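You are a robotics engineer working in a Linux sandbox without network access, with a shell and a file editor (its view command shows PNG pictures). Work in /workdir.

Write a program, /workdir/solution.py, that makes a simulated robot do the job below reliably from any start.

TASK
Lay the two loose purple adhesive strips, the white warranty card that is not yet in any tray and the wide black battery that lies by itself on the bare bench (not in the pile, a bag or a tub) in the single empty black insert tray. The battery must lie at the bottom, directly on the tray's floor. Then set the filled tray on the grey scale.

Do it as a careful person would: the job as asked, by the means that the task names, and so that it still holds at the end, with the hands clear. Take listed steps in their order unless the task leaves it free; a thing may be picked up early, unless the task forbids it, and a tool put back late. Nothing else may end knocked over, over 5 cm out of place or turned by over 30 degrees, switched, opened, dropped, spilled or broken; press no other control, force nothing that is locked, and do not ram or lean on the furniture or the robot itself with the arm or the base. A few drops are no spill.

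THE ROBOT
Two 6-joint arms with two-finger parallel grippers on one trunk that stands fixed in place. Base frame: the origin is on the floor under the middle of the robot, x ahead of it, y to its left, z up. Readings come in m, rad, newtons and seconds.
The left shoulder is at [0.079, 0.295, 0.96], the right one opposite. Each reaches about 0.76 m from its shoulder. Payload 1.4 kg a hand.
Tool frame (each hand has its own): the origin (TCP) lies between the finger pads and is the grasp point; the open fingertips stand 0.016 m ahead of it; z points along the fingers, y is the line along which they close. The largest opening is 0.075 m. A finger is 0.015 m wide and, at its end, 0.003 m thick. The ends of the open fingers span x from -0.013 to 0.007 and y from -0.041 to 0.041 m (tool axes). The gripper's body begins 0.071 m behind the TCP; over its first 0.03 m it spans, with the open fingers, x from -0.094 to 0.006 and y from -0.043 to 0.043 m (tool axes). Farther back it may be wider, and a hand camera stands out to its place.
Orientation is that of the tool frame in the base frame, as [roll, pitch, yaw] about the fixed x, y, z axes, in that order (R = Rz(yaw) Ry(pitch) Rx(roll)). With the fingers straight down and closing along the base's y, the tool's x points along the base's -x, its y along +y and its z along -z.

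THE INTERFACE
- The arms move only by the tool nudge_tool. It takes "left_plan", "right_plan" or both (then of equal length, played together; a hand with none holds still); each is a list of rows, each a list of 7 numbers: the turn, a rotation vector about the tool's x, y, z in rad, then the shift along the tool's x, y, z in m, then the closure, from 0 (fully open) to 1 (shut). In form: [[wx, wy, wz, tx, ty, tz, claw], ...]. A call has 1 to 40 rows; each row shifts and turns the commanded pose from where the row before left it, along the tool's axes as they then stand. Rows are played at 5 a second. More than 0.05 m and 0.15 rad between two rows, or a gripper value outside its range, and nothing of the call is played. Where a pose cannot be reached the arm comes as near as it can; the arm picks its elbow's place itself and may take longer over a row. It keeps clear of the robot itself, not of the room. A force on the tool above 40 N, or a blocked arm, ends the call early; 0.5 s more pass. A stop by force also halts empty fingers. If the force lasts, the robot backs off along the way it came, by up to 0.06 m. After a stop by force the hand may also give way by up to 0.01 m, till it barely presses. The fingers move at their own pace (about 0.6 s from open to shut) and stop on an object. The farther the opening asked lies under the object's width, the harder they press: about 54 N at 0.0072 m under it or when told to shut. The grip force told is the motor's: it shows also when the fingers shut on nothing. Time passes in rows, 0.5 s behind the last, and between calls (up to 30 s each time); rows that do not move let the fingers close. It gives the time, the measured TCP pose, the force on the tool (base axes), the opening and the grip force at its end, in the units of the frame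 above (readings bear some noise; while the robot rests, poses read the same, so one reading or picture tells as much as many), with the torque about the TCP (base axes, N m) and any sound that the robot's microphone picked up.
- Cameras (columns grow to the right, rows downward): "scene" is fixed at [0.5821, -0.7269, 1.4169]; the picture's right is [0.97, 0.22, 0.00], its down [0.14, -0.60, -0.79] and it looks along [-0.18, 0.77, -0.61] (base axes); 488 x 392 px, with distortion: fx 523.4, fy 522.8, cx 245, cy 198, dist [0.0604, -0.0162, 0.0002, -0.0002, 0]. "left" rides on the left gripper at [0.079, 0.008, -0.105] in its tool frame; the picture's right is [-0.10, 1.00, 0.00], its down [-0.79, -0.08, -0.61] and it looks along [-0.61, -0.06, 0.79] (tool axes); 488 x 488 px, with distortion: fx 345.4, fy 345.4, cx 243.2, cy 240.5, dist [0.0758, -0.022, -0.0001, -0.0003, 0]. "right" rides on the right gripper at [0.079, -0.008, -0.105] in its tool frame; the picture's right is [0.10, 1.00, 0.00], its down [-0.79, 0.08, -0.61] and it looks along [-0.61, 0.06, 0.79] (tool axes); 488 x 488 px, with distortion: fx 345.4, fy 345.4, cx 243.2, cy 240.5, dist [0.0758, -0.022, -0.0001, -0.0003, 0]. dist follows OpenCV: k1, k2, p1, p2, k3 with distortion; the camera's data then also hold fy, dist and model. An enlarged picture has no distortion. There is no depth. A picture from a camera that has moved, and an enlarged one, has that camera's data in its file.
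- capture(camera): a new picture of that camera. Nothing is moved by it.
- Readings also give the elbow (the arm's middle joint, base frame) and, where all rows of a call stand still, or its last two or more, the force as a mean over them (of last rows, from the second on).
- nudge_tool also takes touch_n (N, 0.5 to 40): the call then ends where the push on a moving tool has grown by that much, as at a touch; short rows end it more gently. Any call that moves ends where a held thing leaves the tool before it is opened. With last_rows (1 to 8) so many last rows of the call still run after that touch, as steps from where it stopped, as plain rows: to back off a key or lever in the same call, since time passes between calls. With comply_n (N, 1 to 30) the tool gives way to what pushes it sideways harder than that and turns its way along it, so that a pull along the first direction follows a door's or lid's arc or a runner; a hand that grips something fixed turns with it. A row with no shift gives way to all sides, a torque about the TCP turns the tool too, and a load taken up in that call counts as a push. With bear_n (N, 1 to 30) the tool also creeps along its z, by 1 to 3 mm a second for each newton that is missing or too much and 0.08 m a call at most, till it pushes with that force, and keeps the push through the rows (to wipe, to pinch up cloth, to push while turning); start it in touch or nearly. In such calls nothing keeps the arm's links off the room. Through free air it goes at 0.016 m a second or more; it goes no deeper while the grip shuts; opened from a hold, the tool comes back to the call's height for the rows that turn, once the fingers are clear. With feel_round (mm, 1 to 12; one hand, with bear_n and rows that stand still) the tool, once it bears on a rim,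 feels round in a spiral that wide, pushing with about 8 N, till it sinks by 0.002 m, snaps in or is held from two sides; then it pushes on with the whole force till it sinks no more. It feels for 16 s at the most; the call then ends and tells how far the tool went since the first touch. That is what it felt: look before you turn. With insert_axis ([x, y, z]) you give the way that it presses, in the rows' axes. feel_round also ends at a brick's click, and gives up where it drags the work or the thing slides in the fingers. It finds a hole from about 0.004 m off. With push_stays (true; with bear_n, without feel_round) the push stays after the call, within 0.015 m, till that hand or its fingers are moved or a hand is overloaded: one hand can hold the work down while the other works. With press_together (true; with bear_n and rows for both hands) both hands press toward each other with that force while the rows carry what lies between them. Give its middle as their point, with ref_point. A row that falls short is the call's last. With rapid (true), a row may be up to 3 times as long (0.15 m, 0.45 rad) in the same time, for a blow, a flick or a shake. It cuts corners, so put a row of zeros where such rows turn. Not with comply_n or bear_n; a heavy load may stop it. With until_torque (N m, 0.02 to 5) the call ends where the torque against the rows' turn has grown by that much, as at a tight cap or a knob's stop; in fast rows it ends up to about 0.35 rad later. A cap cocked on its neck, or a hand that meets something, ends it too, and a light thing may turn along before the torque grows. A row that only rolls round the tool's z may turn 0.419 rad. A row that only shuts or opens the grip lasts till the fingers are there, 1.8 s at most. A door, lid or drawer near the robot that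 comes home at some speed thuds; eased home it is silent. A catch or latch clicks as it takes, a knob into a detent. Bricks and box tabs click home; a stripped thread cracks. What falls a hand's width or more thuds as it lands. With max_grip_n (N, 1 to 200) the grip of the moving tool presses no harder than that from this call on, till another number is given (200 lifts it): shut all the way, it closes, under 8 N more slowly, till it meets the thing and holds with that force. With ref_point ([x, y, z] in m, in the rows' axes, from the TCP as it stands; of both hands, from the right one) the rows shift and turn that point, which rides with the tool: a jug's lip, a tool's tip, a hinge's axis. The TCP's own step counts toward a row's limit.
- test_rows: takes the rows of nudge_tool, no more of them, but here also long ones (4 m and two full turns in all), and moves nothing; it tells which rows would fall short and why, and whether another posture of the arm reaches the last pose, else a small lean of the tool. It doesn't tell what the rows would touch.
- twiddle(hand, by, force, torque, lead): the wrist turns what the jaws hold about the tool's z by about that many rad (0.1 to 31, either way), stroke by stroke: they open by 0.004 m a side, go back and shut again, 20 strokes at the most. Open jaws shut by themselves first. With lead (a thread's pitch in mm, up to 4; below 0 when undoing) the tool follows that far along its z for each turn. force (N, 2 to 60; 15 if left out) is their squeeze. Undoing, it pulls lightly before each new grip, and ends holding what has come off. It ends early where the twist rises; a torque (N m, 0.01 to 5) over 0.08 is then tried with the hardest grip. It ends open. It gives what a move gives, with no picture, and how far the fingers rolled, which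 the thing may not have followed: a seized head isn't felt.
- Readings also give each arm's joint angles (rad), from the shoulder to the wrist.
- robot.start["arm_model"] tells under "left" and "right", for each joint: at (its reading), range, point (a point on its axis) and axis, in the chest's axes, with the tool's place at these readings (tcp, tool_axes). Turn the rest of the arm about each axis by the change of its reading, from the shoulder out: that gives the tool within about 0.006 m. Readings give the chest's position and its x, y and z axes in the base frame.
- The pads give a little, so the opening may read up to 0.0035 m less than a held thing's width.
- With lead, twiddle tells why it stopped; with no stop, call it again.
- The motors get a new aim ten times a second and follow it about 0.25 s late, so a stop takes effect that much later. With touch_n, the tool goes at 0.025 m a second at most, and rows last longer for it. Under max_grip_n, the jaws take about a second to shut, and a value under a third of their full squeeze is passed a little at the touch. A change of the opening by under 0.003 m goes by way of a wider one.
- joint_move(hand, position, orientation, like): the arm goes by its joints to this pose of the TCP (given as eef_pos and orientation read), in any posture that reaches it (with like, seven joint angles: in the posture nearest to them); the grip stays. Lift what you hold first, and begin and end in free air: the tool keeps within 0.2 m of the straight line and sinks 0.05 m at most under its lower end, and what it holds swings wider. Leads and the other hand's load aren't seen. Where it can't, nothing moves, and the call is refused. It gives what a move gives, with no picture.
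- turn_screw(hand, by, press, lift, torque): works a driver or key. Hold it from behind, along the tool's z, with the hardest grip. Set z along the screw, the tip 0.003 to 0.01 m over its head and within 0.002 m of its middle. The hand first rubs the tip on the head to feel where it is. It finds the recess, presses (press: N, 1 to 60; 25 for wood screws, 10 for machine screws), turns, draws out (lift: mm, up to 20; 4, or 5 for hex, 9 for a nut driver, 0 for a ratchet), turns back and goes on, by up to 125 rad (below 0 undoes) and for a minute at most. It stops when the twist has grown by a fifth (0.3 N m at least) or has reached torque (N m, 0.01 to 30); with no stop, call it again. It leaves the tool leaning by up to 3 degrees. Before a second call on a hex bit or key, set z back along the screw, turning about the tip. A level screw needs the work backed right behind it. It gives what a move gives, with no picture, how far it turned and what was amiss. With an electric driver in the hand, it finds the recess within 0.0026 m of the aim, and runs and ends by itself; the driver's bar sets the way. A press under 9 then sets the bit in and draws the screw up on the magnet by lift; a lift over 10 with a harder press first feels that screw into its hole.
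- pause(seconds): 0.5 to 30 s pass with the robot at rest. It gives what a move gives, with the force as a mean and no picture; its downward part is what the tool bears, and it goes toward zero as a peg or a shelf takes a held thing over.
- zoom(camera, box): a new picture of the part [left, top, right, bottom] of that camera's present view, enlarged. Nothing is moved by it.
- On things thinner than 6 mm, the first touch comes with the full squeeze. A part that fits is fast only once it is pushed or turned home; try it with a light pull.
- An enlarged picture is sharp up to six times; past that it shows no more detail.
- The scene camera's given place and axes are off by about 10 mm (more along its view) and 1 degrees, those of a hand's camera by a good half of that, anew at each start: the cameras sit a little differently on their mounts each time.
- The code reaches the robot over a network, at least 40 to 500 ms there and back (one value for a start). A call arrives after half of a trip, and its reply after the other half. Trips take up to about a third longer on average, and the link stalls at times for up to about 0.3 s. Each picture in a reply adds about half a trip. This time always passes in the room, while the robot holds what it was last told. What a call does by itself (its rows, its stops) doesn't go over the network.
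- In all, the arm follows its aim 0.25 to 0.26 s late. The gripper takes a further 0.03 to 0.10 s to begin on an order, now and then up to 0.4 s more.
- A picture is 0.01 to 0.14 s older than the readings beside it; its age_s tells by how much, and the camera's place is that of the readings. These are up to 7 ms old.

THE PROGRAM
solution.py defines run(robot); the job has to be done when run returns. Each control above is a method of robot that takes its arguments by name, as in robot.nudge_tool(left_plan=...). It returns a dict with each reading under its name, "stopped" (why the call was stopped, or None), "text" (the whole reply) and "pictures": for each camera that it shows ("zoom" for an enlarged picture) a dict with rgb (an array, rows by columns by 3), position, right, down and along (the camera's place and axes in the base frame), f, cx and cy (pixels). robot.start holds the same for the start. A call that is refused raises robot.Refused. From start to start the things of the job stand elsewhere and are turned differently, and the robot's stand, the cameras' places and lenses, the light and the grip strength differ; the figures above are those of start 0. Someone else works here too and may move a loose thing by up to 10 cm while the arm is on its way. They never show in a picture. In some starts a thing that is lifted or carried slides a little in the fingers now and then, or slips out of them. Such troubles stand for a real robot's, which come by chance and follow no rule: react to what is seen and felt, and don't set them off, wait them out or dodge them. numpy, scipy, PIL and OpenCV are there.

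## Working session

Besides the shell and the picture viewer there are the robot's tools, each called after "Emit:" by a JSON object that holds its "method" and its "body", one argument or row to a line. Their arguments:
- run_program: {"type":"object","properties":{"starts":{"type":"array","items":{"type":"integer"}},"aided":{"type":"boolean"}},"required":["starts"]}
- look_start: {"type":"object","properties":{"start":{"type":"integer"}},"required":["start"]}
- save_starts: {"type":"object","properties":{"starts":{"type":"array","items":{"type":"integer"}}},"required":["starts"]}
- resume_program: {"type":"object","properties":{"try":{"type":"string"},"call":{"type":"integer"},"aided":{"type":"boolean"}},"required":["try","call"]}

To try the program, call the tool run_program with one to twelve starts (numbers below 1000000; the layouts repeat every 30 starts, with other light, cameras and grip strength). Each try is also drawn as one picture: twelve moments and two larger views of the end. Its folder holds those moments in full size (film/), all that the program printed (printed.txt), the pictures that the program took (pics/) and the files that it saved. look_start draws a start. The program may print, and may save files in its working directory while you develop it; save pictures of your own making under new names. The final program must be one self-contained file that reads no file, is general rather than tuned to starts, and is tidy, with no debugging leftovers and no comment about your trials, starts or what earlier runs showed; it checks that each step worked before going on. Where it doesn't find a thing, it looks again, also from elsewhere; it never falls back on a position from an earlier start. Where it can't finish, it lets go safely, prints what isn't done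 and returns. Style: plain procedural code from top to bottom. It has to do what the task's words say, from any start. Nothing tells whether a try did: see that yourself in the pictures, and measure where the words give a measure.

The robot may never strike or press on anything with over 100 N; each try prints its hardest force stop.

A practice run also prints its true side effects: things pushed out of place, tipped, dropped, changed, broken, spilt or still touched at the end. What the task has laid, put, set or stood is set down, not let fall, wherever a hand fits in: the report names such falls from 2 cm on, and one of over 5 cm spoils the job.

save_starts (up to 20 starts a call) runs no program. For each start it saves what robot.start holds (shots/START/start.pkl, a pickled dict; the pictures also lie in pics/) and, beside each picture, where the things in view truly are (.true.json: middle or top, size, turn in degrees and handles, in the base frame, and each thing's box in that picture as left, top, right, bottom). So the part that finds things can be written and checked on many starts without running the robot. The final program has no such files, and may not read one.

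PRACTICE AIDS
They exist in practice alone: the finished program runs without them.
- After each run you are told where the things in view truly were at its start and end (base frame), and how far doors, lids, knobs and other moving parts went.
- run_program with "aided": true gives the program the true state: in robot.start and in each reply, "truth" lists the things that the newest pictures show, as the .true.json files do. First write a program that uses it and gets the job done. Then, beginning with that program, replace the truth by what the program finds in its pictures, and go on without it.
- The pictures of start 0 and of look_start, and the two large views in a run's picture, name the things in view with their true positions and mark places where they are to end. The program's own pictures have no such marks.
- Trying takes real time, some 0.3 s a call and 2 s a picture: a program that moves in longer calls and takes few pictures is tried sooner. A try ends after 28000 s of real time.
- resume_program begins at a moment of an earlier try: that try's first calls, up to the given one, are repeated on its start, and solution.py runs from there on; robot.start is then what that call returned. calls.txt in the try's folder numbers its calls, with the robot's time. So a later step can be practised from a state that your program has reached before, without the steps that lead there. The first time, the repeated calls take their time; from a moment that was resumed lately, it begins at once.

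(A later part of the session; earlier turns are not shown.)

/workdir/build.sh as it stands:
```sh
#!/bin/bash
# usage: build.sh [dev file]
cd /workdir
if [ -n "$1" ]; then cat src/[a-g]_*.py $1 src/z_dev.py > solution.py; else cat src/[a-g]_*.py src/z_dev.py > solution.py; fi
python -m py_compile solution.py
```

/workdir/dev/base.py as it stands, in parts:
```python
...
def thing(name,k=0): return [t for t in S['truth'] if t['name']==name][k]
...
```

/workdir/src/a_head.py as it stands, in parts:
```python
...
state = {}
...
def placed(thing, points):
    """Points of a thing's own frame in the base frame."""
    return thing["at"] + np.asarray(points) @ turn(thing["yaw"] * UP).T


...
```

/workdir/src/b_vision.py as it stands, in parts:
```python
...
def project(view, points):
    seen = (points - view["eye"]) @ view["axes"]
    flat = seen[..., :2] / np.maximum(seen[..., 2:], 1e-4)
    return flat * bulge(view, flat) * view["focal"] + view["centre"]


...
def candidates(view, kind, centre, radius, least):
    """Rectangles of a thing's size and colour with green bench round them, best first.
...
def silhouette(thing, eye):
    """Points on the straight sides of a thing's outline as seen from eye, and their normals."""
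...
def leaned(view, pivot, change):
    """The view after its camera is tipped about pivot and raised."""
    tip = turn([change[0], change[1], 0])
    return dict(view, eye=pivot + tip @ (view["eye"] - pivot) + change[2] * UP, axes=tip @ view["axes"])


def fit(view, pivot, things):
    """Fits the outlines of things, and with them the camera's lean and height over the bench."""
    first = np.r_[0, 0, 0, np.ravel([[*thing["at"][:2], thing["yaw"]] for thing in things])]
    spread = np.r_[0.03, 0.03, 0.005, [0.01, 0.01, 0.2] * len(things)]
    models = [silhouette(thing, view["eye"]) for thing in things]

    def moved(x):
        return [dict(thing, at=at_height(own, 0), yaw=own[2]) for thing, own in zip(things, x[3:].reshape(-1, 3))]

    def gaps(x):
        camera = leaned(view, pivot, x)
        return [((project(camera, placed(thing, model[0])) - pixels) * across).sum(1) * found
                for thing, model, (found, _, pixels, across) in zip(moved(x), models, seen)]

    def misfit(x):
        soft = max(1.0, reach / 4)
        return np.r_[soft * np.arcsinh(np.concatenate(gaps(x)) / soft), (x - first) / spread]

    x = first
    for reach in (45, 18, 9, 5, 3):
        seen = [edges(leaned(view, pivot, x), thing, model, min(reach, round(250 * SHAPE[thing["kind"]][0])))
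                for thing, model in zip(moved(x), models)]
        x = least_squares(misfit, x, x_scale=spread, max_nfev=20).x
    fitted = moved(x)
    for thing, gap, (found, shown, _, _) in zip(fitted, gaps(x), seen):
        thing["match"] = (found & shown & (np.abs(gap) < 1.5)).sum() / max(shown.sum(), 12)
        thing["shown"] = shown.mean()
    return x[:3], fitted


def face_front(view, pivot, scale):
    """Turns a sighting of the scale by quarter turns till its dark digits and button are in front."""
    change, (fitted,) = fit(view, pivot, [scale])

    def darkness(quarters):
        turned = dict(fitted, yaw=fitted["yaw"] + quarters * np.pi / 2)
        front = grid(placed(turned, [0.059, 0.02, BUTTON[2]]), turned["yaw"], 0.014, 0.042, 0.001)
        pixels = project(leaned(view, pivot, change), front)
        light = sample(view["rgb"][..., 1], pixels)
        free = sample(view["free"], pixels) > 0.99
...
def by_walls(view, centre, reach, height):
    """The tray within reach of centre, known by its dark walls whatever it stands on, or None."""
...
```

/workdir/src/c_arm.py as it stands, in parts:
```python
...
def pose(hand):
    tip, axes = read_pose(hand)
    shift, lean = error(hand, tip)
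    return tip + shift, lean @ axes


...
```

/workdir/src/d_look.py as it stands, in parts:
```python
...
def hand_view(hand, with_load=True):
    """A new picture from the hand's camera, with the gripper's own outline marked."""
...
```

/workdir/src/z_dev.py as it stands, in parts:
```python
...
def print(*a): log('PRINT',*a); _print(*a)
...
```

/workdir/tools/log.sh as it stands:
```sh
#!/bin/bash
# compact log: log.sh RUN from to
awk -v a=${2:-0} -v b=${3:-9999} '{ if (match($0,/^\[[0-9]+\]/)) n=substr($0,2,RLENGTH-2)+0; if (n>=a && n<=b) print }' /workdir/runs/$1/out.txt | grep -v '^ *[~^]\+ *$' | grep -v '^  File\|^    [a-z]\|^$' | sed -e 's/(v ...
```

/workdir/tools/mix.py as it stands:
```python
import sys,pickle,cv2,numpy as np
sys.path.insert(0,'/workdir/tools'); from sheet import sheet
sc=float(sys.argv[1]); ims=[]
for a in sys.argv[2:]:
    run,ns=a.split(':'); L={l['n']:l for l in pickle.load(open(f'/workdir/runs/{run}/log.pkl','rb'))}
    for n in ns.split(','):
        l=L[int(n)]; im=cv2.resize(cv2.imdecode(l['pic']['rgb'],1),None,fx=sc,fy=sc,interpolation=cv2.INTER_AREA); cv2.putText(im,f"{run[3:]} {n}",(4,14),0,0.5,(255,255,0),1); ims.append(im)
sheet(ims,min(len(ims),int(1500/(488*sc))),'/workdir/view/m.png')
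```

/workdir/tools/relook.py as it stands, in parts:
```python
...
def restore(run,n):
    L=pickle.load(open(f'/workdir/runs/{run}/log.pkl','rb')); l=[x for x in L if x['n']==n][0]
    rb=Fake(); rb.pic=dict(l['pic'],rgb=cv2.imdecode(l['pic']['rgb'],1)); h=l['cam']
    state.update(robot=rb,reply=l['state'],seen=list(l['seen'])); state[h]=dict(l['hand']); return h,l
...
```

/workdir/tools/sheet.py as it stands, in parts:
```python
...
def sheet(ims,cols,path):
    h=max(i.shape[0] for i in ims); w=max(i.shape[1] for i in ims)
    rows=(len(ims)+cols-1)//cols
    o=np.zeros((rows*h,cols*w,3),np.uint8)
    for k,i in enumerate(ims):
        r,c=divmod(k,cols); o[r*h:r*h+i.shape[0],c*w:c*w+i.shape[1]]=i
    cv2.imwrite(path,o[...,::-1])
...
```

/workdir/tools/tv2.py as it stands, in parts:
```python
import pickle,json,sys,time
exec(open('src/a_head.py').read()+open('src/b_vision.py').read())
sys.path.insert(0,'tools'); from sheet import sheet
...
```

```bash
cd /workdir && for s in 23 25 26; do echo == $s; tools/log.sh 034_start$s 8 70 170 | head -50; done
```

```text
== 23
[8] < look (<tray .327,.112 y133 s0.98 m0.86 v1.0> <card .457,.191 y48 s0.96 m1.00 v0.8> <battery .444,-.030 y133 s0.87 m0.87 v1.0>)) lean=[ 0.7 -2.5] sag=3.0 h=152
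[8] < find = <tray .327,.112 y133 s0.98 m0.86 v1.0>) 
[8] > find (left battery)
[10] < look (<battery .451,-.023 y133 s0.98 m0.82 v1.0> <scale .605,-.201 y42 s0.98 m1.00 v1.0> <strip .545,.113 y47 s0.92 m0.96 v0.6>)) lean=[ 1. -2.2] sag=3.9 h=154
[10] < find = <battery .451,-.023 y133 s0.98 m0.82 v1.0>) 
[10] < tilt_for .279 
[10] > pick (left <battery .451,-.023 y133 s0.98 m0.82 v1.0> .279 6)
[13] < look (<battery .454,-.021 y133 s0.98 m0.99 v1.0>)) lean=[ 1.6 -3.7] sag=3.2 h=37
[15] < look (<battery .453,-.021 y133 s0.98 m1.00 v1.0>)) lean=[ 1.6 -3.6] sag=3.1 h=13
[25] < press_evenly None tip=[.453,-.021,.003] Fz=7.1 w=.0751
[25] < stand_by True 
[29] < grips True tip=[.454,-.019,.033] Fz=-1.8 w=.0550
[29] < pick = True 
 TRUTH batt[.446,-.019,.791] y-44 t1 stri[.498,.145,0.76] stri[.534,.117,0.76] card[.452,.198,0.76] tray[.325,.113,.767] y-45 t0
[29] > lay (left .279 0)
[30] STOPPED stopped in row 13 (left hand): the held thing left the tool; the commanded pose is now the measured one
[33] INJECT battery
[35] < look (<battery .281,.162 y43 s0.78 m0.88 v0.7> <strip .429,.182 y136 s0.53 m0.84 v0.7>)) lean=[1.2 0.1] sag=-3.8 h=26
[35] > find (left tray)
[38] < look (<strip .534,.111 y47 s0.97 m1.00 v0.6>)) lean=[ 1.1 -2.3] sag=2.9 h=153
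[40] < look ()) lean=[ 1.1 -2.3] sag=3.0 h=150
[42] < look (<strip .536,.108 y48 s1.02 m0.97 v0.9>)) lean=[ 1. -2.9] sag=2.3 h=153
[44] < look ()) lean=[ 1.1 -2.4] sag=3.0 h=148
[47] < look (<strip .538,.107 y49 s1.02 m0.95 v1.0>)) lean=[ 0.8 -3.2] sag=1.4 h=150
[49] < look ()) lean=[ 1. -2.5] sag=2.9 h=151
[51] < look (<strip .535,.110 y47 s0.97 m1.00 v0.3>)) lean=[ 0.9 -2.5] sag=2.9 h=150
[53] < look ()) lean=[ 1. -2.5] sag=2.9 h=151
[55] < look (<card .457,.201 y48 s0.98 m1.00 v0.4>)) lean=[ 1. -2.4] sag=2.9 h=152
[57] < look (<strip .545,.113 y47 s1.01 m0.95 v1.0> <scale .612,-.203 y43 s0.91 m1.00 v0.3>)) lean=[ 0.9 -2.9] sag=2.3 h=151
[59] < look (<strip .542,.115 y47 s1.06 m0.98 v1.0> <strip .508,.145 y37 s0.97 m0.98 v1.0> <scale .605,-.198 y42 s0.95 m1.00 v0.3>)) lean=[ 1.1 -2.6] sag=1.2 h=142
[61] < look ()) lean=[ 1. -2.5] sag=2.9 h=153
[63] < look (<strip .505,.146 y37 s1.00 m0.96 v0.6>)) lean=[ 0.9 -2.8] sag=3.3 h=153
[65] < look (<strip .545,.111 y47 s1.00 m1.00 v0.5> <scale .627,-.193 y314 s0.65 m0.73 v0.3>)) lean=[ 0.4 -3.3] sag=1.8 h=151
[67] < look ()) lean=[ 1. -2.6] sag=2.9 h=150
[69] < look (<strip .503,.146 y36 s1.01 m0.93 v0.6> <card .460,.201 y48 s0.66 m0.58 v0.1>)) lean=[ 0.9 -3.1] sag=3.2 h=153
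== 25
[11] < learn_mount None None
[15] < learn_mount None ([.073,.007,-.130] R)
[15] > find (left tray)
[17] < look (<card .528,.123 y48 s0.97 m1.00 v0.9> <tray .399,.043 y133 s0.96 m0.90 v0.7> <battery .515,-.098 y132 s0.85 m0.84 v1.0>)) lean=[ 0.1 -3.6] sag=2.0 h=155
[17] < find = <tray .399,.043 y133 s0.96 m0.90 v0.7>) 
[17] > find (left battery)
[19] < look (<tray .404,.041 y133 s1.02 m0.91 v0.5> <card .534,.121 y48 s1.00 m1.00 v0.3> <battery .520,-.102 y132 s0.99 m0.84 v1.0> <strip .614,.035 y48 s0.92 m0.98 v1.0
[19] < find = <battery .520,-.102 y132 s0.99 m0.84 v1.0>) 
[19] < tilt_for .733 
[19] > pick (left <battery .520,-.102 y132 s0.99 m0.84 v1.0> .733 6)
[22] < look (<battery .525,-.092 y133 s0.99 m0.97 v0.8>)) lean=[ 0.4 -3.1] sag=5.1 h=37
[28] < look (<battery .522,-.093 y132 s0.99 m0.95 v1.0>)) lean=[ 0.1 -3.3] sag=4.4 h=9
[34] < press_evenly None tip=[.520,-.090,.001] Fz=5.6 w=.0749
[34] < stand_by True 
[38] < grips True tip=[.520,-.092,.034] Fz=-2.5 w=.0550
[38] < pick = True 
 TRUTH batt[.517,-.093,.793] y-45 t1 stri[.569,.074,0.76] stri[.605,.046,0.76] card[.523,.127,0.76] tray[.396,.042,.767] y-45 t0
[38] > lay (left .733 0)
[42] INJECT battery
[45] < look (<tray .400,.041 y132 s0.96 m1.00 v0.2>)) lean=[ 0.5 -2.5] sag=6.4 h=38
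[48] < look (<tray .401,.042 y132 s0.96 m1.00 v0.3>)) lean=[ 0.4 -2.8] sag=6.4 h=35
[48] < grips False tip=[.399,.042,.035] Fz=1.5 w=.0452
[51] < lay = None 
 TRUTH batt[.473,-.037,.772] y-45 t12 stri[.569,.074,0.76] stri[.605,.046,0.76] card[.523,.127,0.76] tray[.396,.042,.767] y-45 t0
[51] > find (left tray)
[53] < look (<card .527,.123 y47 s1.07 m1.00 v1.0> <strip .570,.068 y38 s0.83 m0.58 v0.2>)) lean=[ 0.9 -2.7] sag=1.2 h=154
[55] < look (<card .527,.126 y48 s1.07 m1.00 v0.9>)) lean=[ 0.9 -2.6] sag=1.8 h=148
[58] < look (<card .527,.126 y48 s1.07 m1.00 v0.9>)) lean=[ 1. -2.7] sag=1.5 h=145
[60] < look ()) lean=[ 0.4 -2.7] sag=3.2 h=149
[62] < look (<card .527,.127 y48 s1.09 m1.00 v1.0> <strip .572,.072 y38 s1.02 m0.91 v1.0> <strip .606,.042 y48 s0.98 m0.93 v1.0>)) lean=[ 0.8 -3.8] sag=-0.7 h=150
[64] < look (<strip .617,.033 y48 s0.99 m0.91 v0.8> <strip .581,.063 y37 s0.97 m0.88 v0.6> <card .535,.119 y48 s0.94 m1.00 v0.2> <tray .406,.038 y134 s0.86 m0.61 v0.5>)) 
[64] < find = <tray .406,.038 y134 s0.86 m0.61 v0.5>) 
[64] < by_print ([.406,.038,.760] .150) = <battery .483,-.048 y130 s0.59 m0.84 v1.0> [-.115,.003,.000]
[64] > stroke (left [.496,-.063,.760] [.031,-.033,-.000] .010 True)
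[64] < tilt_for .733 
[68] < look ()) lean=[-0.2 -4.6] sag=7.1 h=32
== 26
[8] < look (<card .494,.155 y47 s0.97 m1.00 v0.9> <tray .364,.077 y132 s0.97 m0.89 v0.9> <battery .479,-.065 y132 s0.86 m0.75 v1.0>)) lean=[-1.8 -2.2] sag=2.5 h=149
[8] < find = <tray .364,.077 y132 s0.97 m0.89 v0.9>) 
[8] > find (left battery)
[10] < look (<battery .488,-.066 y133 s1.01 m0.87 v1.0> <tray .371,.076 y133 s0.99 m1.00 v0.3> <strip .582,.071 y48 s0.93 m0.95 v0.9> <strip .546,.101 y37 s0.91 m0.93 v0.
[10] < find = <battery .488,-.066 y133 s1.01 m0.87 v1.0>) 
[10] < tilt_for .524 
[10] > pick (left <battery .488,-.066 y133 s1.01 m0.87 v1.0> .524 6)
[13] < look (<battery .491,-.061 y133 s1.01 m0.97 v1.0>)) lean=[-0.8 -3.6] sag=3.5 h=34
[16] < look (<battery .488,-.060 y134 s1.01 m0.93 v1.0>)) lean=[-1.1 -2.6] sag=3.8 h=13
[19] < press_evenly None tip=[.487,-.059,.003] Fz=5.0 w=.0749
[19] < stand_by True 
[23] < grips True tip=[.488,-.060,.035] Fz=-2.2 w=.0551
[23] < pick = True 
 TRUTH batt[.482,-.058,.793] y-45 t1 stri[.534,0.11,0.76] stri[.569,.081,0.76] card[.488,.163,0.76] tray[.361,.078,.767] y-45 t0
[23] > lay (left .524 0)
[27] INJECT battery
[29] < look (<battery .317,.128 y44 s0.88 m0.83 v0.7>)) lean=[-2.1 -1.1] sag=-2.7 h=27
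[29] > find (left tray)
[32] < look (<strip .572,.073 y48 s0.96 m0.93 v1.0> <strip .538,.103 y38 s0.87 m0.75 v0.2>)) lean=[-1.6 -2.9] sag=2.0 h=156
[34] < look ()) lean=[-1.6 -2.6] sag=2.5 h=149
[36] < look (<strip .572,.075 y47 s1.01 m0.98 v1.0> <card .493,.161 y48 s0.97 m1.00 v0.3> <strip .537,.105 y36 s0.94 m0.93 v0.3> <tray .362,.083 y132 s0.88 m0.75 v0.6>)) 
[36] < find = <tray .362,.083 y132 s0.88 m0.75 v0.6>) 
[39] < look (<battery .316,.126 y43 s1.00 m0.84 v0.6>)) lean=[-1.6 -1.6] sag=-1.9 h=33
[39] > find (left tray)
[42] < look (<strip .572,.073 y48 s1.01 m0.95 v1.0> <strip .537,.103 y37 s0.94 m1.00 v0.3>)) lean=[-1.7 -3. ] sag=1.1 h=155
[44] < look ()) lean=[-1.6 -2.7] sag=1.6 h=152
[46] < look (<card .495,.162 y48 s1.00 m1.00 v0.3> <strip .573,.075 y47 s0.99 m0.98 v0.9> <strip .537,.105 y36 s0.94 m0.93 v0.3> <tray .363,.083 y132 s0.87 m0.75 v0.6>)) 
[46] < find = <tray .363,.083 y132 s0.87 m0.75 v0.6>) 
[49] < look (<battery .316,.127 y43 s1.00 m0.88 v0.6>)) lean=[-1.5 -1.1] sag=-2.6 h=33
[49] > find (left tray)
[52] < look (<strip .572,.074 y48 s1.00 m0.98 v1.0> <strip .538,.103 y39 s0.93 m1.00 v0.3>)) lean=[-1.5 -3.2] sag=-0.1 h=155
[54] < look ()) lean=[-1.5 -2.9] sag=0.0 h=147
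[56] < look (<strip .572,.075 y47 s0.99 m0.98 v1.0> <card .494,.161 y48 s0.98 m1.00 v0.3> <strip .538,.105 y36 s0.94 m1.00 v0.3> <tray .363,.083 y132 s0.88 m0.73 v0.6>)) 
[56] < find = <tray .363,.083 y132 s0.88 m0.73 v0.6>) 
[58] < look (<battery .316,.127 y43 s1.00 m0.91 v0.7>)) lean=[-1.2 -1.9] sag=-1.8 h=32
[58] > find (left tray)
[61] < look (<strip .573,.074 y48 s1.01 m0.98 v1.0> <strip .538,.104 y38 s0.92 m1.00 v0.3>)) lean=[-1.4 -3.3] sag=-0.0 h=156
[63] < look ()) lean=[-1.5 -2.9] sag=-0.1 h=154
[65] < look (<strip .572,.075 y47 s0.99 m0.95 v1.0> <card .494,.161 y48 s0.96 m1.00 v0.2> <strip .537,.105 y36 s0.94 m1.00 v0.3> <tray .363,.083 y132 s0.88 m0.73 v0.6>)) 
[65] < find = <tray .363,.083 y132 s0.88 m0.73 v0.6>) 
[67] < look (<battery .316,.127 y43 s0.99 m0.89 v0.7>)) lean=[-1.6 -1. ] sag=-2.4 h=30
[67] > find (left tray)
[70] < look (<strip .572,.074 y48 s1.00 m0.98 v1.0> <strip .538,.103 y39 s0.92 m1.00 v0.3>)) lean=[-1.6 -3.4] sag=-1.0 h=157
```

```bash
cd /workdir && python tools/mix.py 0.75 034_start23:35,38,40 034_start25:53,64 034_start26:29,36 034_start25:68; tools/log.sh 034_start25 68 90 150 | head -20
```

```text
[68] < look ()) lean=[-0.2 -4.6] sag=7.1 h=32
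[74] < touch_down None tip=[.501,-.066,.008] Fz=3.2 w=.0000
[82] < stroke = None 
 TRUTH batt[.472,-.036,.772] y-45 t12 stri[.569,.074,0.76] stri[.605,.046,0.76] card[.523,.127,0.76] tray[.396,.043,.767] y-45 t0
[82] > find (left tray)
[84] < look (<card .527,.126 y48 s1.05 m1.00 v1.0>)) lean=[ 1.1 -2.7] sag=0.7 h=152
[86] < look (<card .527,.125 y48 s1.06 m1.00 v0.8> <strip .606,.040 y45 s0.92 m0.94 v0.4>)) lean=[ 0.8 -3. ] sag=0.8 h=149
[89] < look (<card .527,.125 y47 s1.07 m1.00 v0.8> <strip .605,.040 y46 s0.95 m0.93 v0.3>)) lean=[ 1. -2.8] sag=0.0 h=149
```

View /workdir/view/m.png

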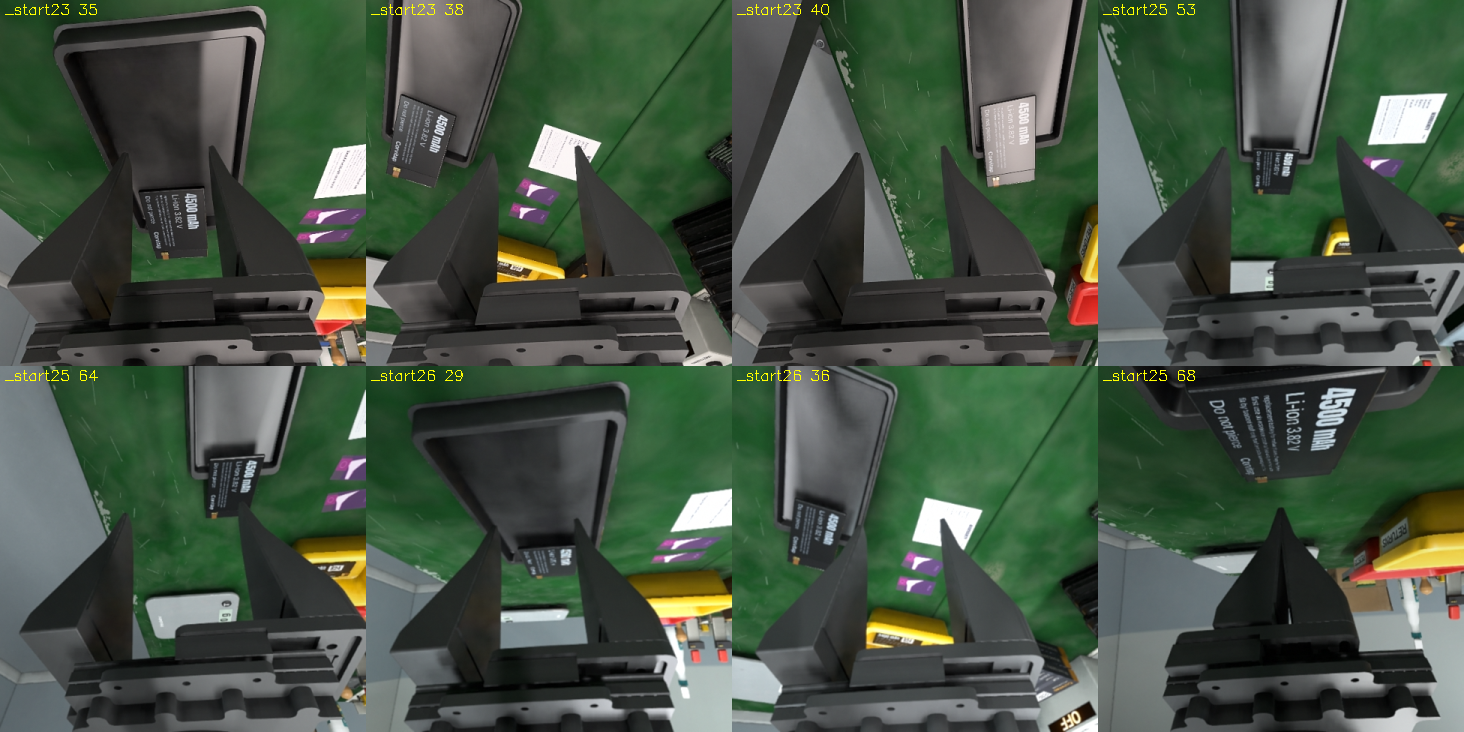

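```bash
cd /workdir && cat > tools/dbg.py <<'EOF'
import sys; sys.path.insert(0,'/workdir/tools')
from relook import *
ims=[]
for a in sys.argv[1:]:
    run,n=a.split(':'); h,l=restore(run,int(n)); v=hand_view(h); tip,_=pose(h); state['tray']=l['tray']
    tr=[t for t in l['truth'] if t['name']=='insert tray' and t['centre'][1]<0.5]
    print(a,'tip',tip,'err',np.degrees(state[h]['error'][:2]),state[h]['error'][2],'tray',l['tray']['at'],'true',[t['centre'] for t in tr])
    im=(v['rgb']*(0.6+0.7*v['free'][...,None])).clip(0,255).astype(np.uint8)
    for c,col in [(l['tray'],(255,0,0))]+[(c,(0,255,255)) for c in candidates(v,'tray',tip,0.3,0.4)][:1]:
        for p in project(v,placed(c,silhouette(c,v['eye'])[0])): cv2.circle(im,tuple(int(x) for x in p.clip(-99,999)),1,(255,255,0),-1)
        ch,(f,)=fit(v,tip,[c]); print('   ',c['at'][:2],round(c['score'],2),'fit',f['at'][:2],np.degrees(ch[:2]),round(ch[2]*1000,1),'m',round(f['match'],2),'v',round(f['shown'],2))
        for p in project(leaned(v,tip,ch),placed(f,silhouette(f,v['eye'])[0])): cv2.circle(im,tuple(int(x) for x in p.clip(-99,999)),1,col,-1)
    w=by_walls(v,l['tray']['at'],0.05,0.012); print('    walls',w and (w['at'],w['score']))
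    ims.append(im)
sheet(ims,min(3,len(ims)),'/workdir/view/m.png')
EOF
python tools/dbg.py 034_start23:35 034_start26:29 034_start25:53 034_start23:38 034_start25:84 034_start25:86
```

```text
034_start23:35 tip [0.299 0.143 0.792] err [ 1.562 -3.591] 0.003070888143451184 tray [0.327 0.112 0.76 ] true [[0.325, 0.113, 0.767]]
    [0.327 0.112] 0.98 fit [0.325 0.116] [9.335 7.584] -4.2 m 0.71 v 0.65
    [0.329 0.113] 0.82 fit [0.325 0.116] [9.354 7.546] -4.2 m 0.71 v 0.65
    walls (array([0.327, 0.116, 0.76 ]), 0.29137009382247925)
034_start26:29 tip [0.339 0.108 0.794] err [-1.148 -2.607] 0.003765453381806658 tray [0.364 0.077 0.76 ] true [[0.361, 0.078, 0.767]]
    [0.364 0.077] 0.97 fit [0.365 0.078] [5.649 3.676] -0.9 m 0.72 v 0.71
    [0.363 0.078] 1.02 fit [0.365 0.078] [5.631 3.686] -0.9 m 0.7 v 0.71
    walls (array([0.36 , 0.083, 0.76 ]), 0.38308972120285034)
034_start25:53 tip [0.37  0.064 0.918] err [ 0.141 -3.06 ] 0.005059903404712474 tray [0.4   0.041 0.76 ] true [[0.396, 0.042, 0.767]]
    [0.4   0.041] 0.96 fit [0.43  0.008] [2.099 1.027] -0.7 m 0.52 v 1.0
    [0.4  0.04] 0.92 fit [0.43  0.008] [2.048 1.008] -0.8 m 0.52 v 1.0
    walls (array([0.398, 0.041, 0.76 ]), 0.41774776577949524)
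034_start23:38 tip [0.351 0.212 0.913] err [ 1.122 -2.358] 0.0030542400936688285 tray [0.327 0.112 0.76 ] true [[0.325, 0.113, 0.767]]
    [0.327 0.112] 0.98 fit [0.346 0.098] [2.625 2.014] -4.8 m 0.57 v 0.63
    [0.327 0.113] 0.81 fit [0.346 0.099] [2.662 2.037] -4.9 m 0.57 v 0.63
    walls (array([0.359, 0.08 , 0.76 ]), 0.30497416853904724)
034_start25:84 tip [0.375 0.062 0.914] err [ 0.404 -2.915] 0.003190944622080945 tray [0.406 0.038 0.76 ] true [[0.396, 0.043, 0.767]]
    [0.406 0.038] 0.86 fit [0.433 0.01 ] [1.906 0.306] 0.5 m 0.52 v 1.0
    [0.405 0.038] 0.93 fit [0.433 0.01 ] [1.904 0.395] 0.5 m 0.52 v 1.0
    walls (array([0.398, 0.044, 0.76 ]), 0.4077080190181732)
034_start25:86 tip [0.389 0.076 0.91 ] err [ 0.409 -2.771] 0.0019895400684389743 tray [0.406 0.038 0.76 ] true [[0.396, 0.043, 0.767]]
    [0.406 0.038] 0.86 fit [0.431 0.012] [2.21  0.372] 1.2 m 0.54 v 0.9
    [0.404 0.037] 0.9 fit [0.431 0.013] [2.26  0.384] 1.1 m 0.54 v 0.9
    walls (array([0.396, 0.048, 0.76 ]), 0.3677705228328705)
```

View /workdir/view/m.png

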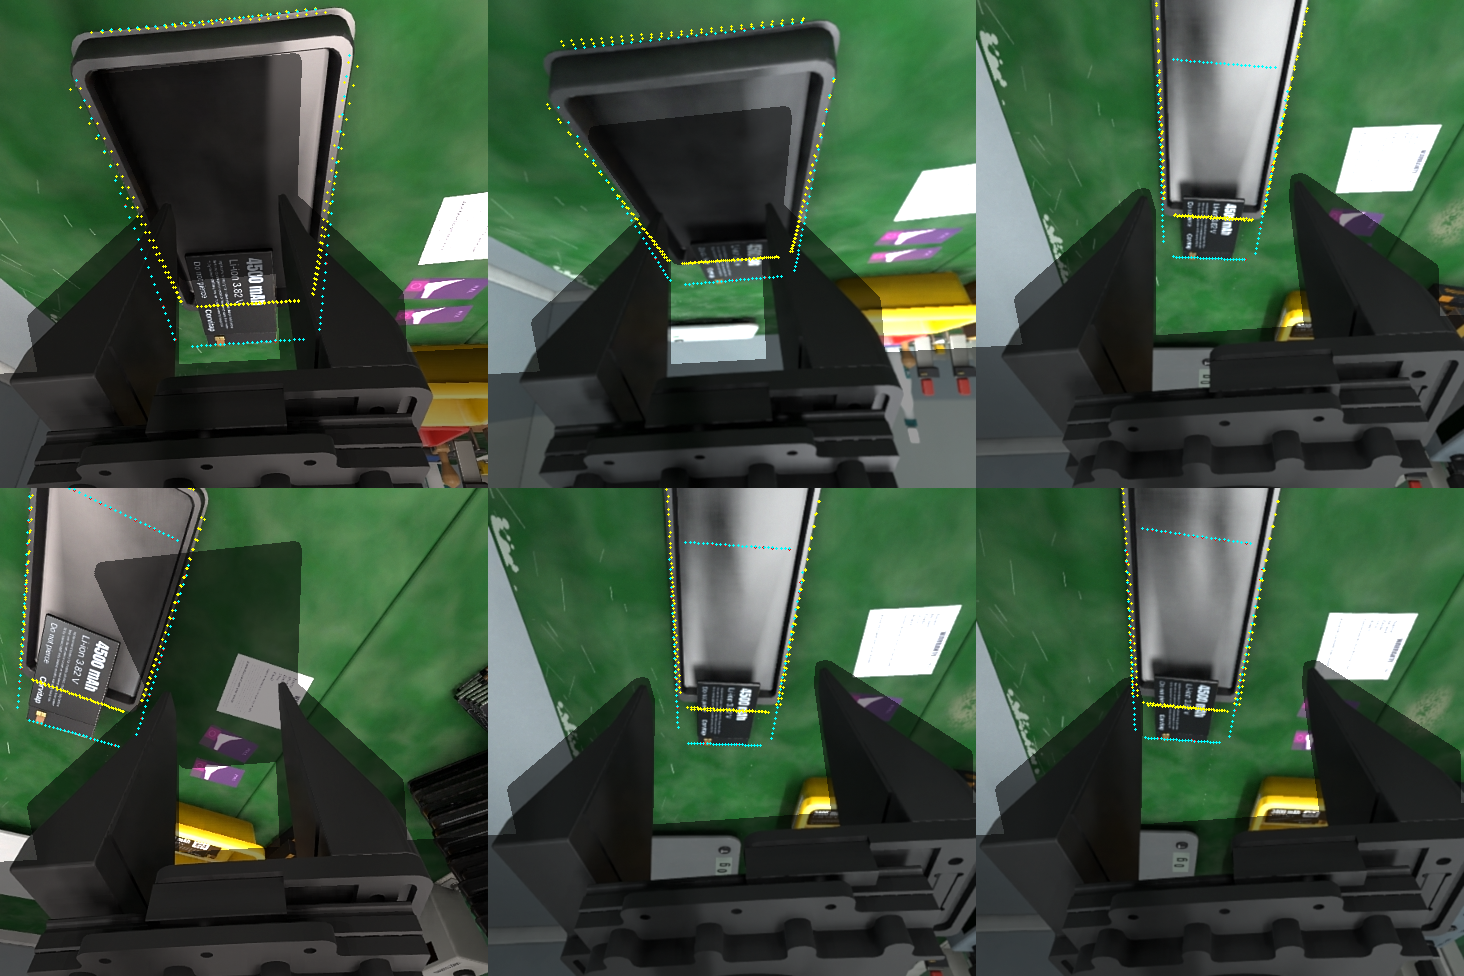

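```bash
cd /workdir && python - <<'EOF'
import re
p='src/b_vision.py'; s=open(p).read()
s=s.replace('''def fit(view, pivot, things):
    """Fits the outlines of things, and with them the camera's lean and height over the bench."""
''','''def fit_outlines(view, pivot, things, reaches):
    """Fits the outlines of things, and with them the camera's lean and height over the bench."""
''')
s=s.replace("    for reach in (45, 18, 9, 5, 3):\n","    for reach in reaches:\n")
s=s.replace('''    return x[:3], fitted


def face_front''','''    return x[:3], fitted


def fit(view, pivot, things):
    """Fits by a wide search. As that is drawn off by what touches a thing, a poor fit is tried anew from close by."""
    fits = [fit_outlines(view, pivot, things, (45, 18, 9, 5, 3))]
    if min(thing["match"] for thing in fits[0][1]) < 0.8:
        fits.append(fit_outlines(view, pivot, things, (12, 7, 5, 3)))
    return max(fits, key=lambda fit: np.mean([thing["match"] for thing in fit[1]]) - 2 * np.linalg.norm(fit[0][:2]))


def face_front''')
open(p,'w').write(s)
EOF
./build.sh dev/x12.py; python tools/dbg.py 034_start23:35 034_start26:29 034_start25:53 034_start23:38 034_start25:84 034_start25:86 034_start25:64 034_start23:40 034_start26:36
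```

```text
034_start23:35 tip [0.299 0.143 0.792] err [ 1.562 -3.591] 0.003070888143451184 tray [0.327 0.112 0.76 ] true [[0.325, 0.113, 0.767]]
    [0.327 0.112] 0.98 fit [0.328 0.113] [0.914 1.501] 0.3 m 0.73 v 0.66
    [0.329 0.113] 0.82 fit [0.328 0.113] [0.758 1.476] 0.3 m 0.73 v 0.66
    walls (array([0.327, 0.116, 0.76 ]), 0.29137009382247925)
034_start26:29 tip [0.339 0.108 0.794] err [-1.148 -2.607] 0.003765453381806658 tray [0.364 0.077 0.76 ] true [[0.361, 0.078, 0.767]]
    [0.364 0.077] 0.97 fit [0.366 0.077] [0.958 1.344] 0.8 m 0.77 v 0.61
    [0.363 0.078] 1.02 fit [0.366 0.077] [0.868 1.387] 0.7 m 0.72 v 0.67
    walls (array([0.36 , 0.083, 0.76 ]), 0.38308972120285034)
034_start25:53 tip [0.37  0.064 0.918] err [ 0.141 -3.06 ] 0.005059903404712474 tray [0.4   0.041 0.76 ] true [[0.396, 0.042, 0.767]]
    [0.4   0.041] 0.96 fit [0.399 0.043] [ 0.79  -0.478] -2.2 m 0.76 v 0.74
    [0.4  0.04] 0.92 fit [0.399 0.043] [ 0.774 -0.482] -2.2 m 0.76 v 0.74
    walls (array([0.398, 0.041, 0.76 ]), 0.41774776577949524)
034_start23:38 tip [0.351 0.212 0.913] err [ 1.122 -2.358] 0.0030542400936688285 tray [0.327 0.112 0.76 ] true [[0.325, 0.113, 0.767]]
    [0.327 0.112] 0.98 fit [0.329 0.111] [ 0.018 -0.899] 2.8 m 0.63 v 0.49
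    [0.327 0.113] 0.81 fit [0.329 0.111] [-0.067 -0.859] 2.2 m 0.63 v 0.49
    walls (array([0.359, 0.08 , 0.76 ]), 0.30497416853904724)
034_start25:84 tip [0.375 0.062 0.914] err [ 0.404 -2.915] 0.003190944622080945 tray [0.406 0.038 0.76 ] true [[0.396, 0.043, 0.767]]
    [0.406 0.038] 0.86 fit [0.399 0.045] [ 0.348 -0.475] -0.8 m 0.75 v 0.72
    [0.405 0.038] 0.93 fit [0.399 0.045] [ 0.338 -0.439] -0.8 m 0.75 v 0.72
    walls (array([0.398, 0.044, 0.76 ]), 0.4077080190181732)
034_start25:86 tip [0.389 0.076 0.91 ] err [ 0.409 -2.771] 0.0019895400684389743 tray [0.406 0.038 0.76 ] true [[0.396, 0.043, 0.767]]
    [0.406 0.038] 0.86 fit [0.399 0.046] [ 0.643 -0.662] -0.1 m 0.74 v 0.69
    [0.404 0.037] 0.9 fit [0.399 0.046] [ 0.625 -0.622] -0.1 m 0.74 v 0.69
    walls (array([0.396, 0.048, 0.76 ]), 0.3677705228328705)
034_start25:64 tip [ 0.374 -0.01   0.912] err [ 0.409 -2.771] 0.0019895400684389743 tray [0.4   0.041 0.76 ] true [[0.396, 0.042, 0.767]]
    [0.4   0.041] 0.96 fit [0.407 0.037] [-1.958 -1.01 ] 4.8 m 0.59 v 0.54
    [0.401 0.041] 0.86 fit [0.407 0.036] [-2.07  -1.053] 4.8 m 0.57 v 0.54
    walls None
034_start23:40 tip [0.245 0.055 0.91 ] err [ 1.079 -2.251] 0.0030375920438864734 tray [0.327 0.112 0.76 ] true [[0.325, 0.113, 0.767]]
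    [0.327 0.112] 0.98 fit [0.328 0.113] [0.239 0.232] -4.6 m 0.64 v 0.61
    [0.335 0.112] 0.85 fit [0.329 0.113] [0.146 0.03 ] -4.8 m 0.64 v 0.61
    walls (array([0.329, 0.114, 0.76 ]), 0.2871636152267456)
034_start26:36 tip [0.379 0.165 0.912] err [-1.626 -2.607] 0.0025452587231208166 tray [0.364 0.077 0.76 ] true [[0.361, 0.078, 0.767]]
    [0.364 0.077] 0.97 fit [0.361 0.083] [ 0.411 -0.311] -3.8 m 0.75 v 0.55
    [0.361 0.078] 0.88 fit [0.361 0.082] [ 0.347 -0.203] -4.0 m 0.75 v 0.55
    walls (array([0.36 , 0.081, 0.76 ]), 0.37262046337127686)
```

Emit:
{"method": "run_program", "body": {
  "starts": [23,25,26,28],
  "aided": true
}}

```text
start 23: the program ran to its end; ended at 619 s after 341 calls; force stops 0; side effects: none; picture: runs/035_start23/film.png
truly, at the start (base frame, m): wide battery middle [0.445, -0.021, 0.762], turned -45.0 degrees; insert top [0.324, 0.115, 0.762], turned -45.0 degrees; adhesive strip middle [0.498, 0.145, 0.76], its own corners [[0.467, 0.139, 0.76], [0.486, 0.116, 0.76], [0.53, 0.151, 0.76], [0.511, 0.174, 0.76]], 100% lying open; adhesive strip middle [0.534, 0.117, 0.76], its own corners [[0.504, 0.106, 0.76], [0.527, 0.086, 0.76], [0.564, 0.128, 0.76], [0.541, 0.148, 0.76]], 100% lying open; warranty card middle [0.452, 0.198, 0.76], its own corners [[0.405, 0.191, 0.76], [0.454, 0.15, 0.76], [0.5, 0.205, 0.76], [0.451, 0.246, 0.76]], 100% lying open; insert tray middle [0.325, 0.113, 0.767], turned -45.0 degrees; check scale middle [0.605, -0.189, 0.769], turned 134.0 degrees; check scale tare button middle [0.614, -0.109, 0.779], slid to -0.0 (shut 0.0, open 0.002); phone battery middle [0.531, 0.405, 0.821], turned -173.0 degrees; phone battery middle [0.533, 0.406, 0.816], turned -170.0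 degrees; phone battery middle [0.532, 0.401, 0.807], turned -165.0 degrees; phone battery middle [0.61, 0.062, 0.765], turned 45.0 degrees; phone battery middle [0.533, 0.405, 0.812], turned -169.0 degrees; phone battery middle [0.536, 0.403, 0.803], turned -164.0 degrees; phone battery middle [0.535, 0.398, 0.794], turned -156.0 degrees; returns tub middle [0.626, 0.046, 0.785], turned -45.0 degrees
truly, at the end (base frame, m): wide battery middle [0.594, -0.184, 0.782], turned -44.0 degrees; insert top [0.586, -0.187, 0.78], turned -47.0 degrees; adhesive strip middle [0.63, -0.219, 0.783], its own corners [[0.617, -0.248, 0.782], [0.646, -0.246, 0.78], [0.642, -0.19, 0.785], [0.613, -0.193, 0.787]], 100% lying open; adhesive strip middle [0.585, -0.172, 0.785], its own corners [[0.555, -0.181, 0.785], [0.576, -0.202, 0.785], [0.616, -0.163, 0.785], [0.595, -0.142, 0.785]], 100% lying open; warranty card middle [0.591, -0.179, 0.784], its own corners [[0.591, -0.131, 0.784], [0.543, -0.174, 0.784], [0.592, -0.227, 0.784], [0.639, -0.184, 0.784]], 100% lying open; insert tray middle [0.588, -0.188, 0.785], turned -47.0 degrees; check scale middle [0.605, -0.189, 0.769], turned 134.0 degrees; phone battery middle [0.531, 0.405, 0.821], turned -173.0 degrees; phone battery middle [0.537, 0.439, 0.825], turned -89.0 degrees; phone battery middle [0.533, 0.406, 0.816], turned -170.0 degrees; phone battery middle [0.533, 0.405, 0.812], turned -169.0 degrees; phone battery middle [0.532, 0.401, 0.807], turned -165.0 degrees; phone battery middle [0.536, 0.403, 0.803], turned -164.0 degrees; phone battery middle [0.536, 0.403, 0.798], turned -163.0 degrees; phone battery middle [0.535, 0.398, 0.794], turned -156.0 degrees; phone battery middle [0.536, 0.397, 0.789], turned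 -157.0 degrees
truly, parts that move: check scale tare button slides from 0 (shut) to 2 (open) mm: -0 at the start, -0 to -0 on the way, -0 at the end
The filled tray stands on the scale.

start 25: the program ran to its end; ended at 233 s after 133 calls; force stops 1, the hardest at 40 N; side effects: none; picture: runs/035_start25/film.png
truly, at the start (base frame, m): wide battery middle [0.516, -0.092, 0.762], turned -45.0 degrees; insert top [0.395, 0.044, 0.762], turned -45.0 degrees; adhesive strip middle [0.569, 0.074, 0.76], its own corners [[0.538, 0.068, 0.76], [0.557, 0.045, 0.76], [0.6, 0.08, 0.76], [0.582, 0.104, 0.76]], 100% lying open; adhesive strip middle [0.605, 0.046, 0.76], its own corners [[0.575, 0.035, 0.76], [0.598, 0.015, 0.76], [0.634, 0.057, 0.76], [0.612, 0.077, 0.76]], 100% lying open; warranty card middle [0.523, 0.127, 0.76], its own corners [[0.476, 0.12, 0.76], [0.525, 0.079, 0.76], [0.571, 0.134, 0.76], [0.522, 0.175, 0.76]], 100% lying open; insert tray middle [0.396, 0.042, 0.767], turned -45.0 degrees; check scale middle [0.645, -0.279, 0.769], turned 136.0 degrees; phone battery middle [0.601, 0.334, 0.821], turned -173.0 degrees; phone battery middle [0.604, 0.335, 0.816], turned -170.0 degrees; phone battery middle [0.603, 0.33, 0.807], turned -165.0 degrees; phone battery middle [0.604, 0.334, 0.812], turned -169.0 degrees; phone battery middle [0.606, 0.332, 0.803], turned -164.0 degrees; phone battery middle [0.606, 0.327, 0.794], turned -156.0 degrees; phone battery middle [0.607, 0.332, 0.798], turned -163.0 degrees; phone battery middle [0.607, 0.326, 0.789], turned -157.0 degrees; phone battery middle [0.607, 0.324, 0.785], turned -157.0 degrees
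truly, at the end (base frame, m): wide battery middle [0.465, -0.029, 0.774], turned -47.0 degrees; insert top [0.393, 0.045, 0.762], turned -45.0 degrees; adhesive strip middle [0.569, 0.074, 0.76], its own corners [[0.538, 0.068, 0.76], [0.557, 0.045, 0.76], [0.6, 0.08, 0.76], [0.582, 0.104, 0.76]], 100% lying open; adhesive strip middle [0.605, 0.046, 0.76], its own corners [[0.575, 0.035, 0.76], [0.598, 0.015, 0.76], [0.634, 0.057, 0.76], [0.612, 0.077, 0.76]], 100% lying open; warranty card middle [0.523, 0.127, 0.76], its own corners [[0.476, 0.12, 0.76], [0.525, 0.079, 0.76], [0.571, 0.134, 0.76], [0.522, 0.175, 0.76]], 100% lying open; insert tray middle [0.395, 0.044, 0.767], turned -45.0 degrees; check scale middle [0.645, -0.279, 0.769], turned 136.0 degrees; front filled anti-static bag middle [0.272, 0.599, 0.764]; phone battery middle [0.608, 0.368, 0.825], turned -89.0 degrees; phone battery middle [0.601, 0.334, 0.821], turned -173.0 degrees; phone battery middle [0.604, 0.335, 0.816], turned -170.0 degrees; phone battery middle [0.604, 0.334, 0.812], turned -169.0 degrees; phone battery middle [0.603, 0.33, 0.807], turned -165.0 degrees; filled anti-static bag middle [0.247, 0.71, 0.764]; phone battery middle [0.606, 0.332, 0.803], turned -164.0 degrees; phone battery middle [0.607, 0.332, 0.798], turned -163.0 degrees
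truly, parts that move: check scale tare button slides from 0 (shut) to 2 (open) mm: -0 at the start, -0 to -0 on the way, -0 at the end
Stopped: the battery stays on the tray's rim. Not done: battery in the tray, card in the tray, strips in the tray, tray on the scale.

start 26: the program ran to its end; ended at 528 s after 332 calls; force stops 0; side effects: none; picture: runs/035_start26/film.png
truly, at the start (base frame, m): wide battery middle [0.481, -0.057, 0.762], turned -45.0 degrees; insert top [0.359, 0.079, 0.762], turned -45.0 degrees; adhesive strip middle [0.534, 0.11, 0.76], its own corners [[0.503, 0.104, 0.76], [0.522, 0.08, 0.76], [0.565, 0.116, 0.76], [0.546, 0.139, 0.76]], 100% lying open; adhesive strip middle [0.569, 0.081, 0.76], its own corners [[0.54, 0.07, 0.76], [0.562, 0.05, 0.76], [0.599, 0.093, 0.76], [0.576, 0.112, 0.76]], 100% lying open; warranty card middle [0.488, 0.163, 0.76], its own corners [[0.44, 0.156, 0.76], [0.489, 0.114, 0.76], [0.536, 0.17, 0.76], [0.487, 0.211, 0.76]], 100% lying open; insert tray middle [0.361, 0.078, 0.767], turned -45.0 degrees; check scale middle [0.642, -0.32, 0.769], turned -52.0 degrees; check scale tare button middle [0.625, -0.399, 0.779], slid to -0.0 (shut 0.0, open 0.002); phone battery middle [0.566, 0.37, 0.821], turned -173.0 degrees; phone battery middle [0.568, 0.37, 0.816], turned -170.0 degrees; phone battery middle [0.567, 0.366, 0.807], turned -165.0 degrees; phone battery middle [0.569, 0.369, 0.812], turned -169.0 degrees; phone battery middle [0.571, 0.367, 0.803], turned -164.0 degrees; phone battery middle [0.571, 0.363, 0.794], turned -156.0 degrees; phone battery middle [0.571, 0.367, 0.798], turned -163.0 degrees; phone battery middle [0.571, 0.361, 0.789], turned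 -157.0 degrees
truly, at the end (base frame, m): wide battery middle [0.595, -0.268, 0.782], turned -13.0 degrees; insert top [0.596, -0.268, 0.78], turned -12.0 degrees; adhesive strip middle [0.616, -0.272, 0.786], its own corners [[0.595, -0.296, 0.786], [0.625, -0.302, 0.784], [0.636, -0.247, 0.787], [0.607, -0.242, 0.789]], 100% lying open; adhesive strip middle [0.593, -0.246, 0.788], its own corners [[0.572, -0.27, 0.785], [0.602, -0.276, 0.785], [0.614, -0.222, 0.792], [0.585, -0.216, 0.792]], 100% lying open; warranty card middle [0.585, -0.27, 0.786], its own corners [[0.553, -0.234, 0.791], [0.545, -0.297, 0.791], [0.616, -0.307, 0.785], [0.625, -0.243, 0.786]], 100% lying open; insert tray middle [0.598, -0.268, 0.785], turned -12.0 degrees; check scale middle [0.642, -0.32, 0.769], turned -52.0 degrees; front filled anti-static bag middle [0.237, 0.634, 0.764]; phone battery middle [0.566, 0.37, 0.821], turned -173.0 degrees; phone battery middle [0.573, 0.403, 0.825], turned -89.0 degrees; phone battery middle [0.568, 0.37, 0.816], turned -170.0 degrees; phone battery middle [0.569, 0.369, 0.812], turned -169.0 degrees; phone battery middle [0.567, 0.366, 0.807], turned -165.0 degrees; phone battery middle [0.571, 0.367, 0.803], turned -164.0 degrees; insert tray middle [0.448, 0.651, 0.807], turned -49.0 degrees; phone battery middle [0.571, 0.367, 0.798], turned -163.0 degrees
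truly, parts that move: check scale tare button slides from 0 (shut) to 2 (open) mm: -0 at the start, -0 to -0 on the way, -0 at the end
Stopped: the tray is not to be seen. Not done: tray on the scale.

start 28: the program ran to its end; ended at 589 s after 378 calls; force stops 0; side effects: none; picture: runs/035_start28/film.png
truly, at the start (base frame, m): wide battery middle [0.481, -0.056, 0.762], turned -45.0 degrees; insert top [0.359, 0.079, 0.762], turned -45.0 degrees; adhesive strip middle [0.534, 0.11, 0.76], its own corners [[0.503, 0.104, 0.76], [0.522, 0.081, 0.76], [0.565, 0.116, 0.76], [0.546, 0.139, 0.76]], 100% lying open; adhesive strip middle [0.569, 0.082, 0.76], its own corners [[0.54, 0.07, 0.76], [0.562, 0.051, 0.76], [0.599, 0.093, 0.76], [0.576, 0.113, 0.76]], 100% lying open; warranty card middle [0.488, 0.163, 0.76], its own corners [[0.44, 0.156, 0.76], [0.489, 0.115, 0.76], [0.535, 0.17, 0.76], [0.486, 0.211, 0.76]], 100% lying open; insert tray middle [0.361, 0.078, 0.767], turned -45.0 degrees; check scale middle [0.6, -0.222, 0.769], turned -17.0 degrees; phone battery middle [0.566, 0.37, 0.821], turned -173.0 degrees; phone battery middle [0.567, 0.366, 0.807], turned -165.0 degrees; phone battery middle [0.568, 0.37, 0.816], turned -170.0 degrees; phone battery middle [0.569, 0.369, 0.812], turned -169.0 degrees; phone battery middle [0.571, 0.367, 0.803], turned -164.0 degrees; phone battery middle [0.571, 0.363, 0.794], turned -156.0 degrees; phone battery middle [0.571, 0.361, 0.789], turned -157.0 degrees; phone battery middle [0.571, 0.367, 0.798], turned -163.0 degrees; phone battery middle [0.571, 0.359, 0.785], turned -157.0 degrees
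truly, at the end (base frame, m): wide battery middle [0.544, -0.157, 0.782], turned 16.0 degrees; insert top [0.544, -0.165, 0.78], turned 16.0 degrees; adhesive strip middle [0.537, -0.165, 0.787], its own corners [[0.537, -0.196, 0.784], [0.563, -0.182, 0.785], [0.537, -0.133, 0.79], [0.51, -0.147, 0.789]], 100% lying open; adhesive strip middle [0.527, -0.136, 0.79], its own corners [[0.526, -0.167, 0.785], [0.553, -0.154, 0.785], [0.528, -0.104, 0.795], [0.501, -0.118, 0.794]], 100% lying open; warranty card middle [0.51, -0.164, 0.785], its own corners [[0.468, -0.141, 0.787], [0.481, -0.203, 0.784], [0.552, -0.188, 0.784], [0.538, -0.126, 0.787]], 100% lying open; insert tray middle [0.546, -0.164, 0.785], turned 16.0 degrees; check scale middle [0.6, -0.222, 0.769], turned -17.0 degrees; front filled anti-static bag middle [0.237, 0.634, 0.764]; short battery middle [0.567, 0.421, 0.821], turned -81.0 degrees; phone battery middle [0.566, 0.37, 0.821], turned -173.0 degrees; phone battery middle [0.573, 0.403, 0.825], turned -89.0 degrees; phone battery middle [0.568, 0.37, 0.816], turned -170.0 degrees; phone battery middle [0.569, 0.369, 0.812], turned -169.0 degrees; phone battery middle [0.567, 0.366, 0.807], turned -165.0 degrees; phone battery middle [0.571, 0.367, 0.803], turned -164.0 degrees; phone battery middle [0.571, 0.367, 0.798], turned -163.0 degrees
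truly, parts that move: check scale tare button slides from 0 (shut) to 2 (open) mm: -0 at the start, -0 to -0 on the way, -0 at the end
Stopped: the tray is not to be seen. Not done: tray on the scale.
```

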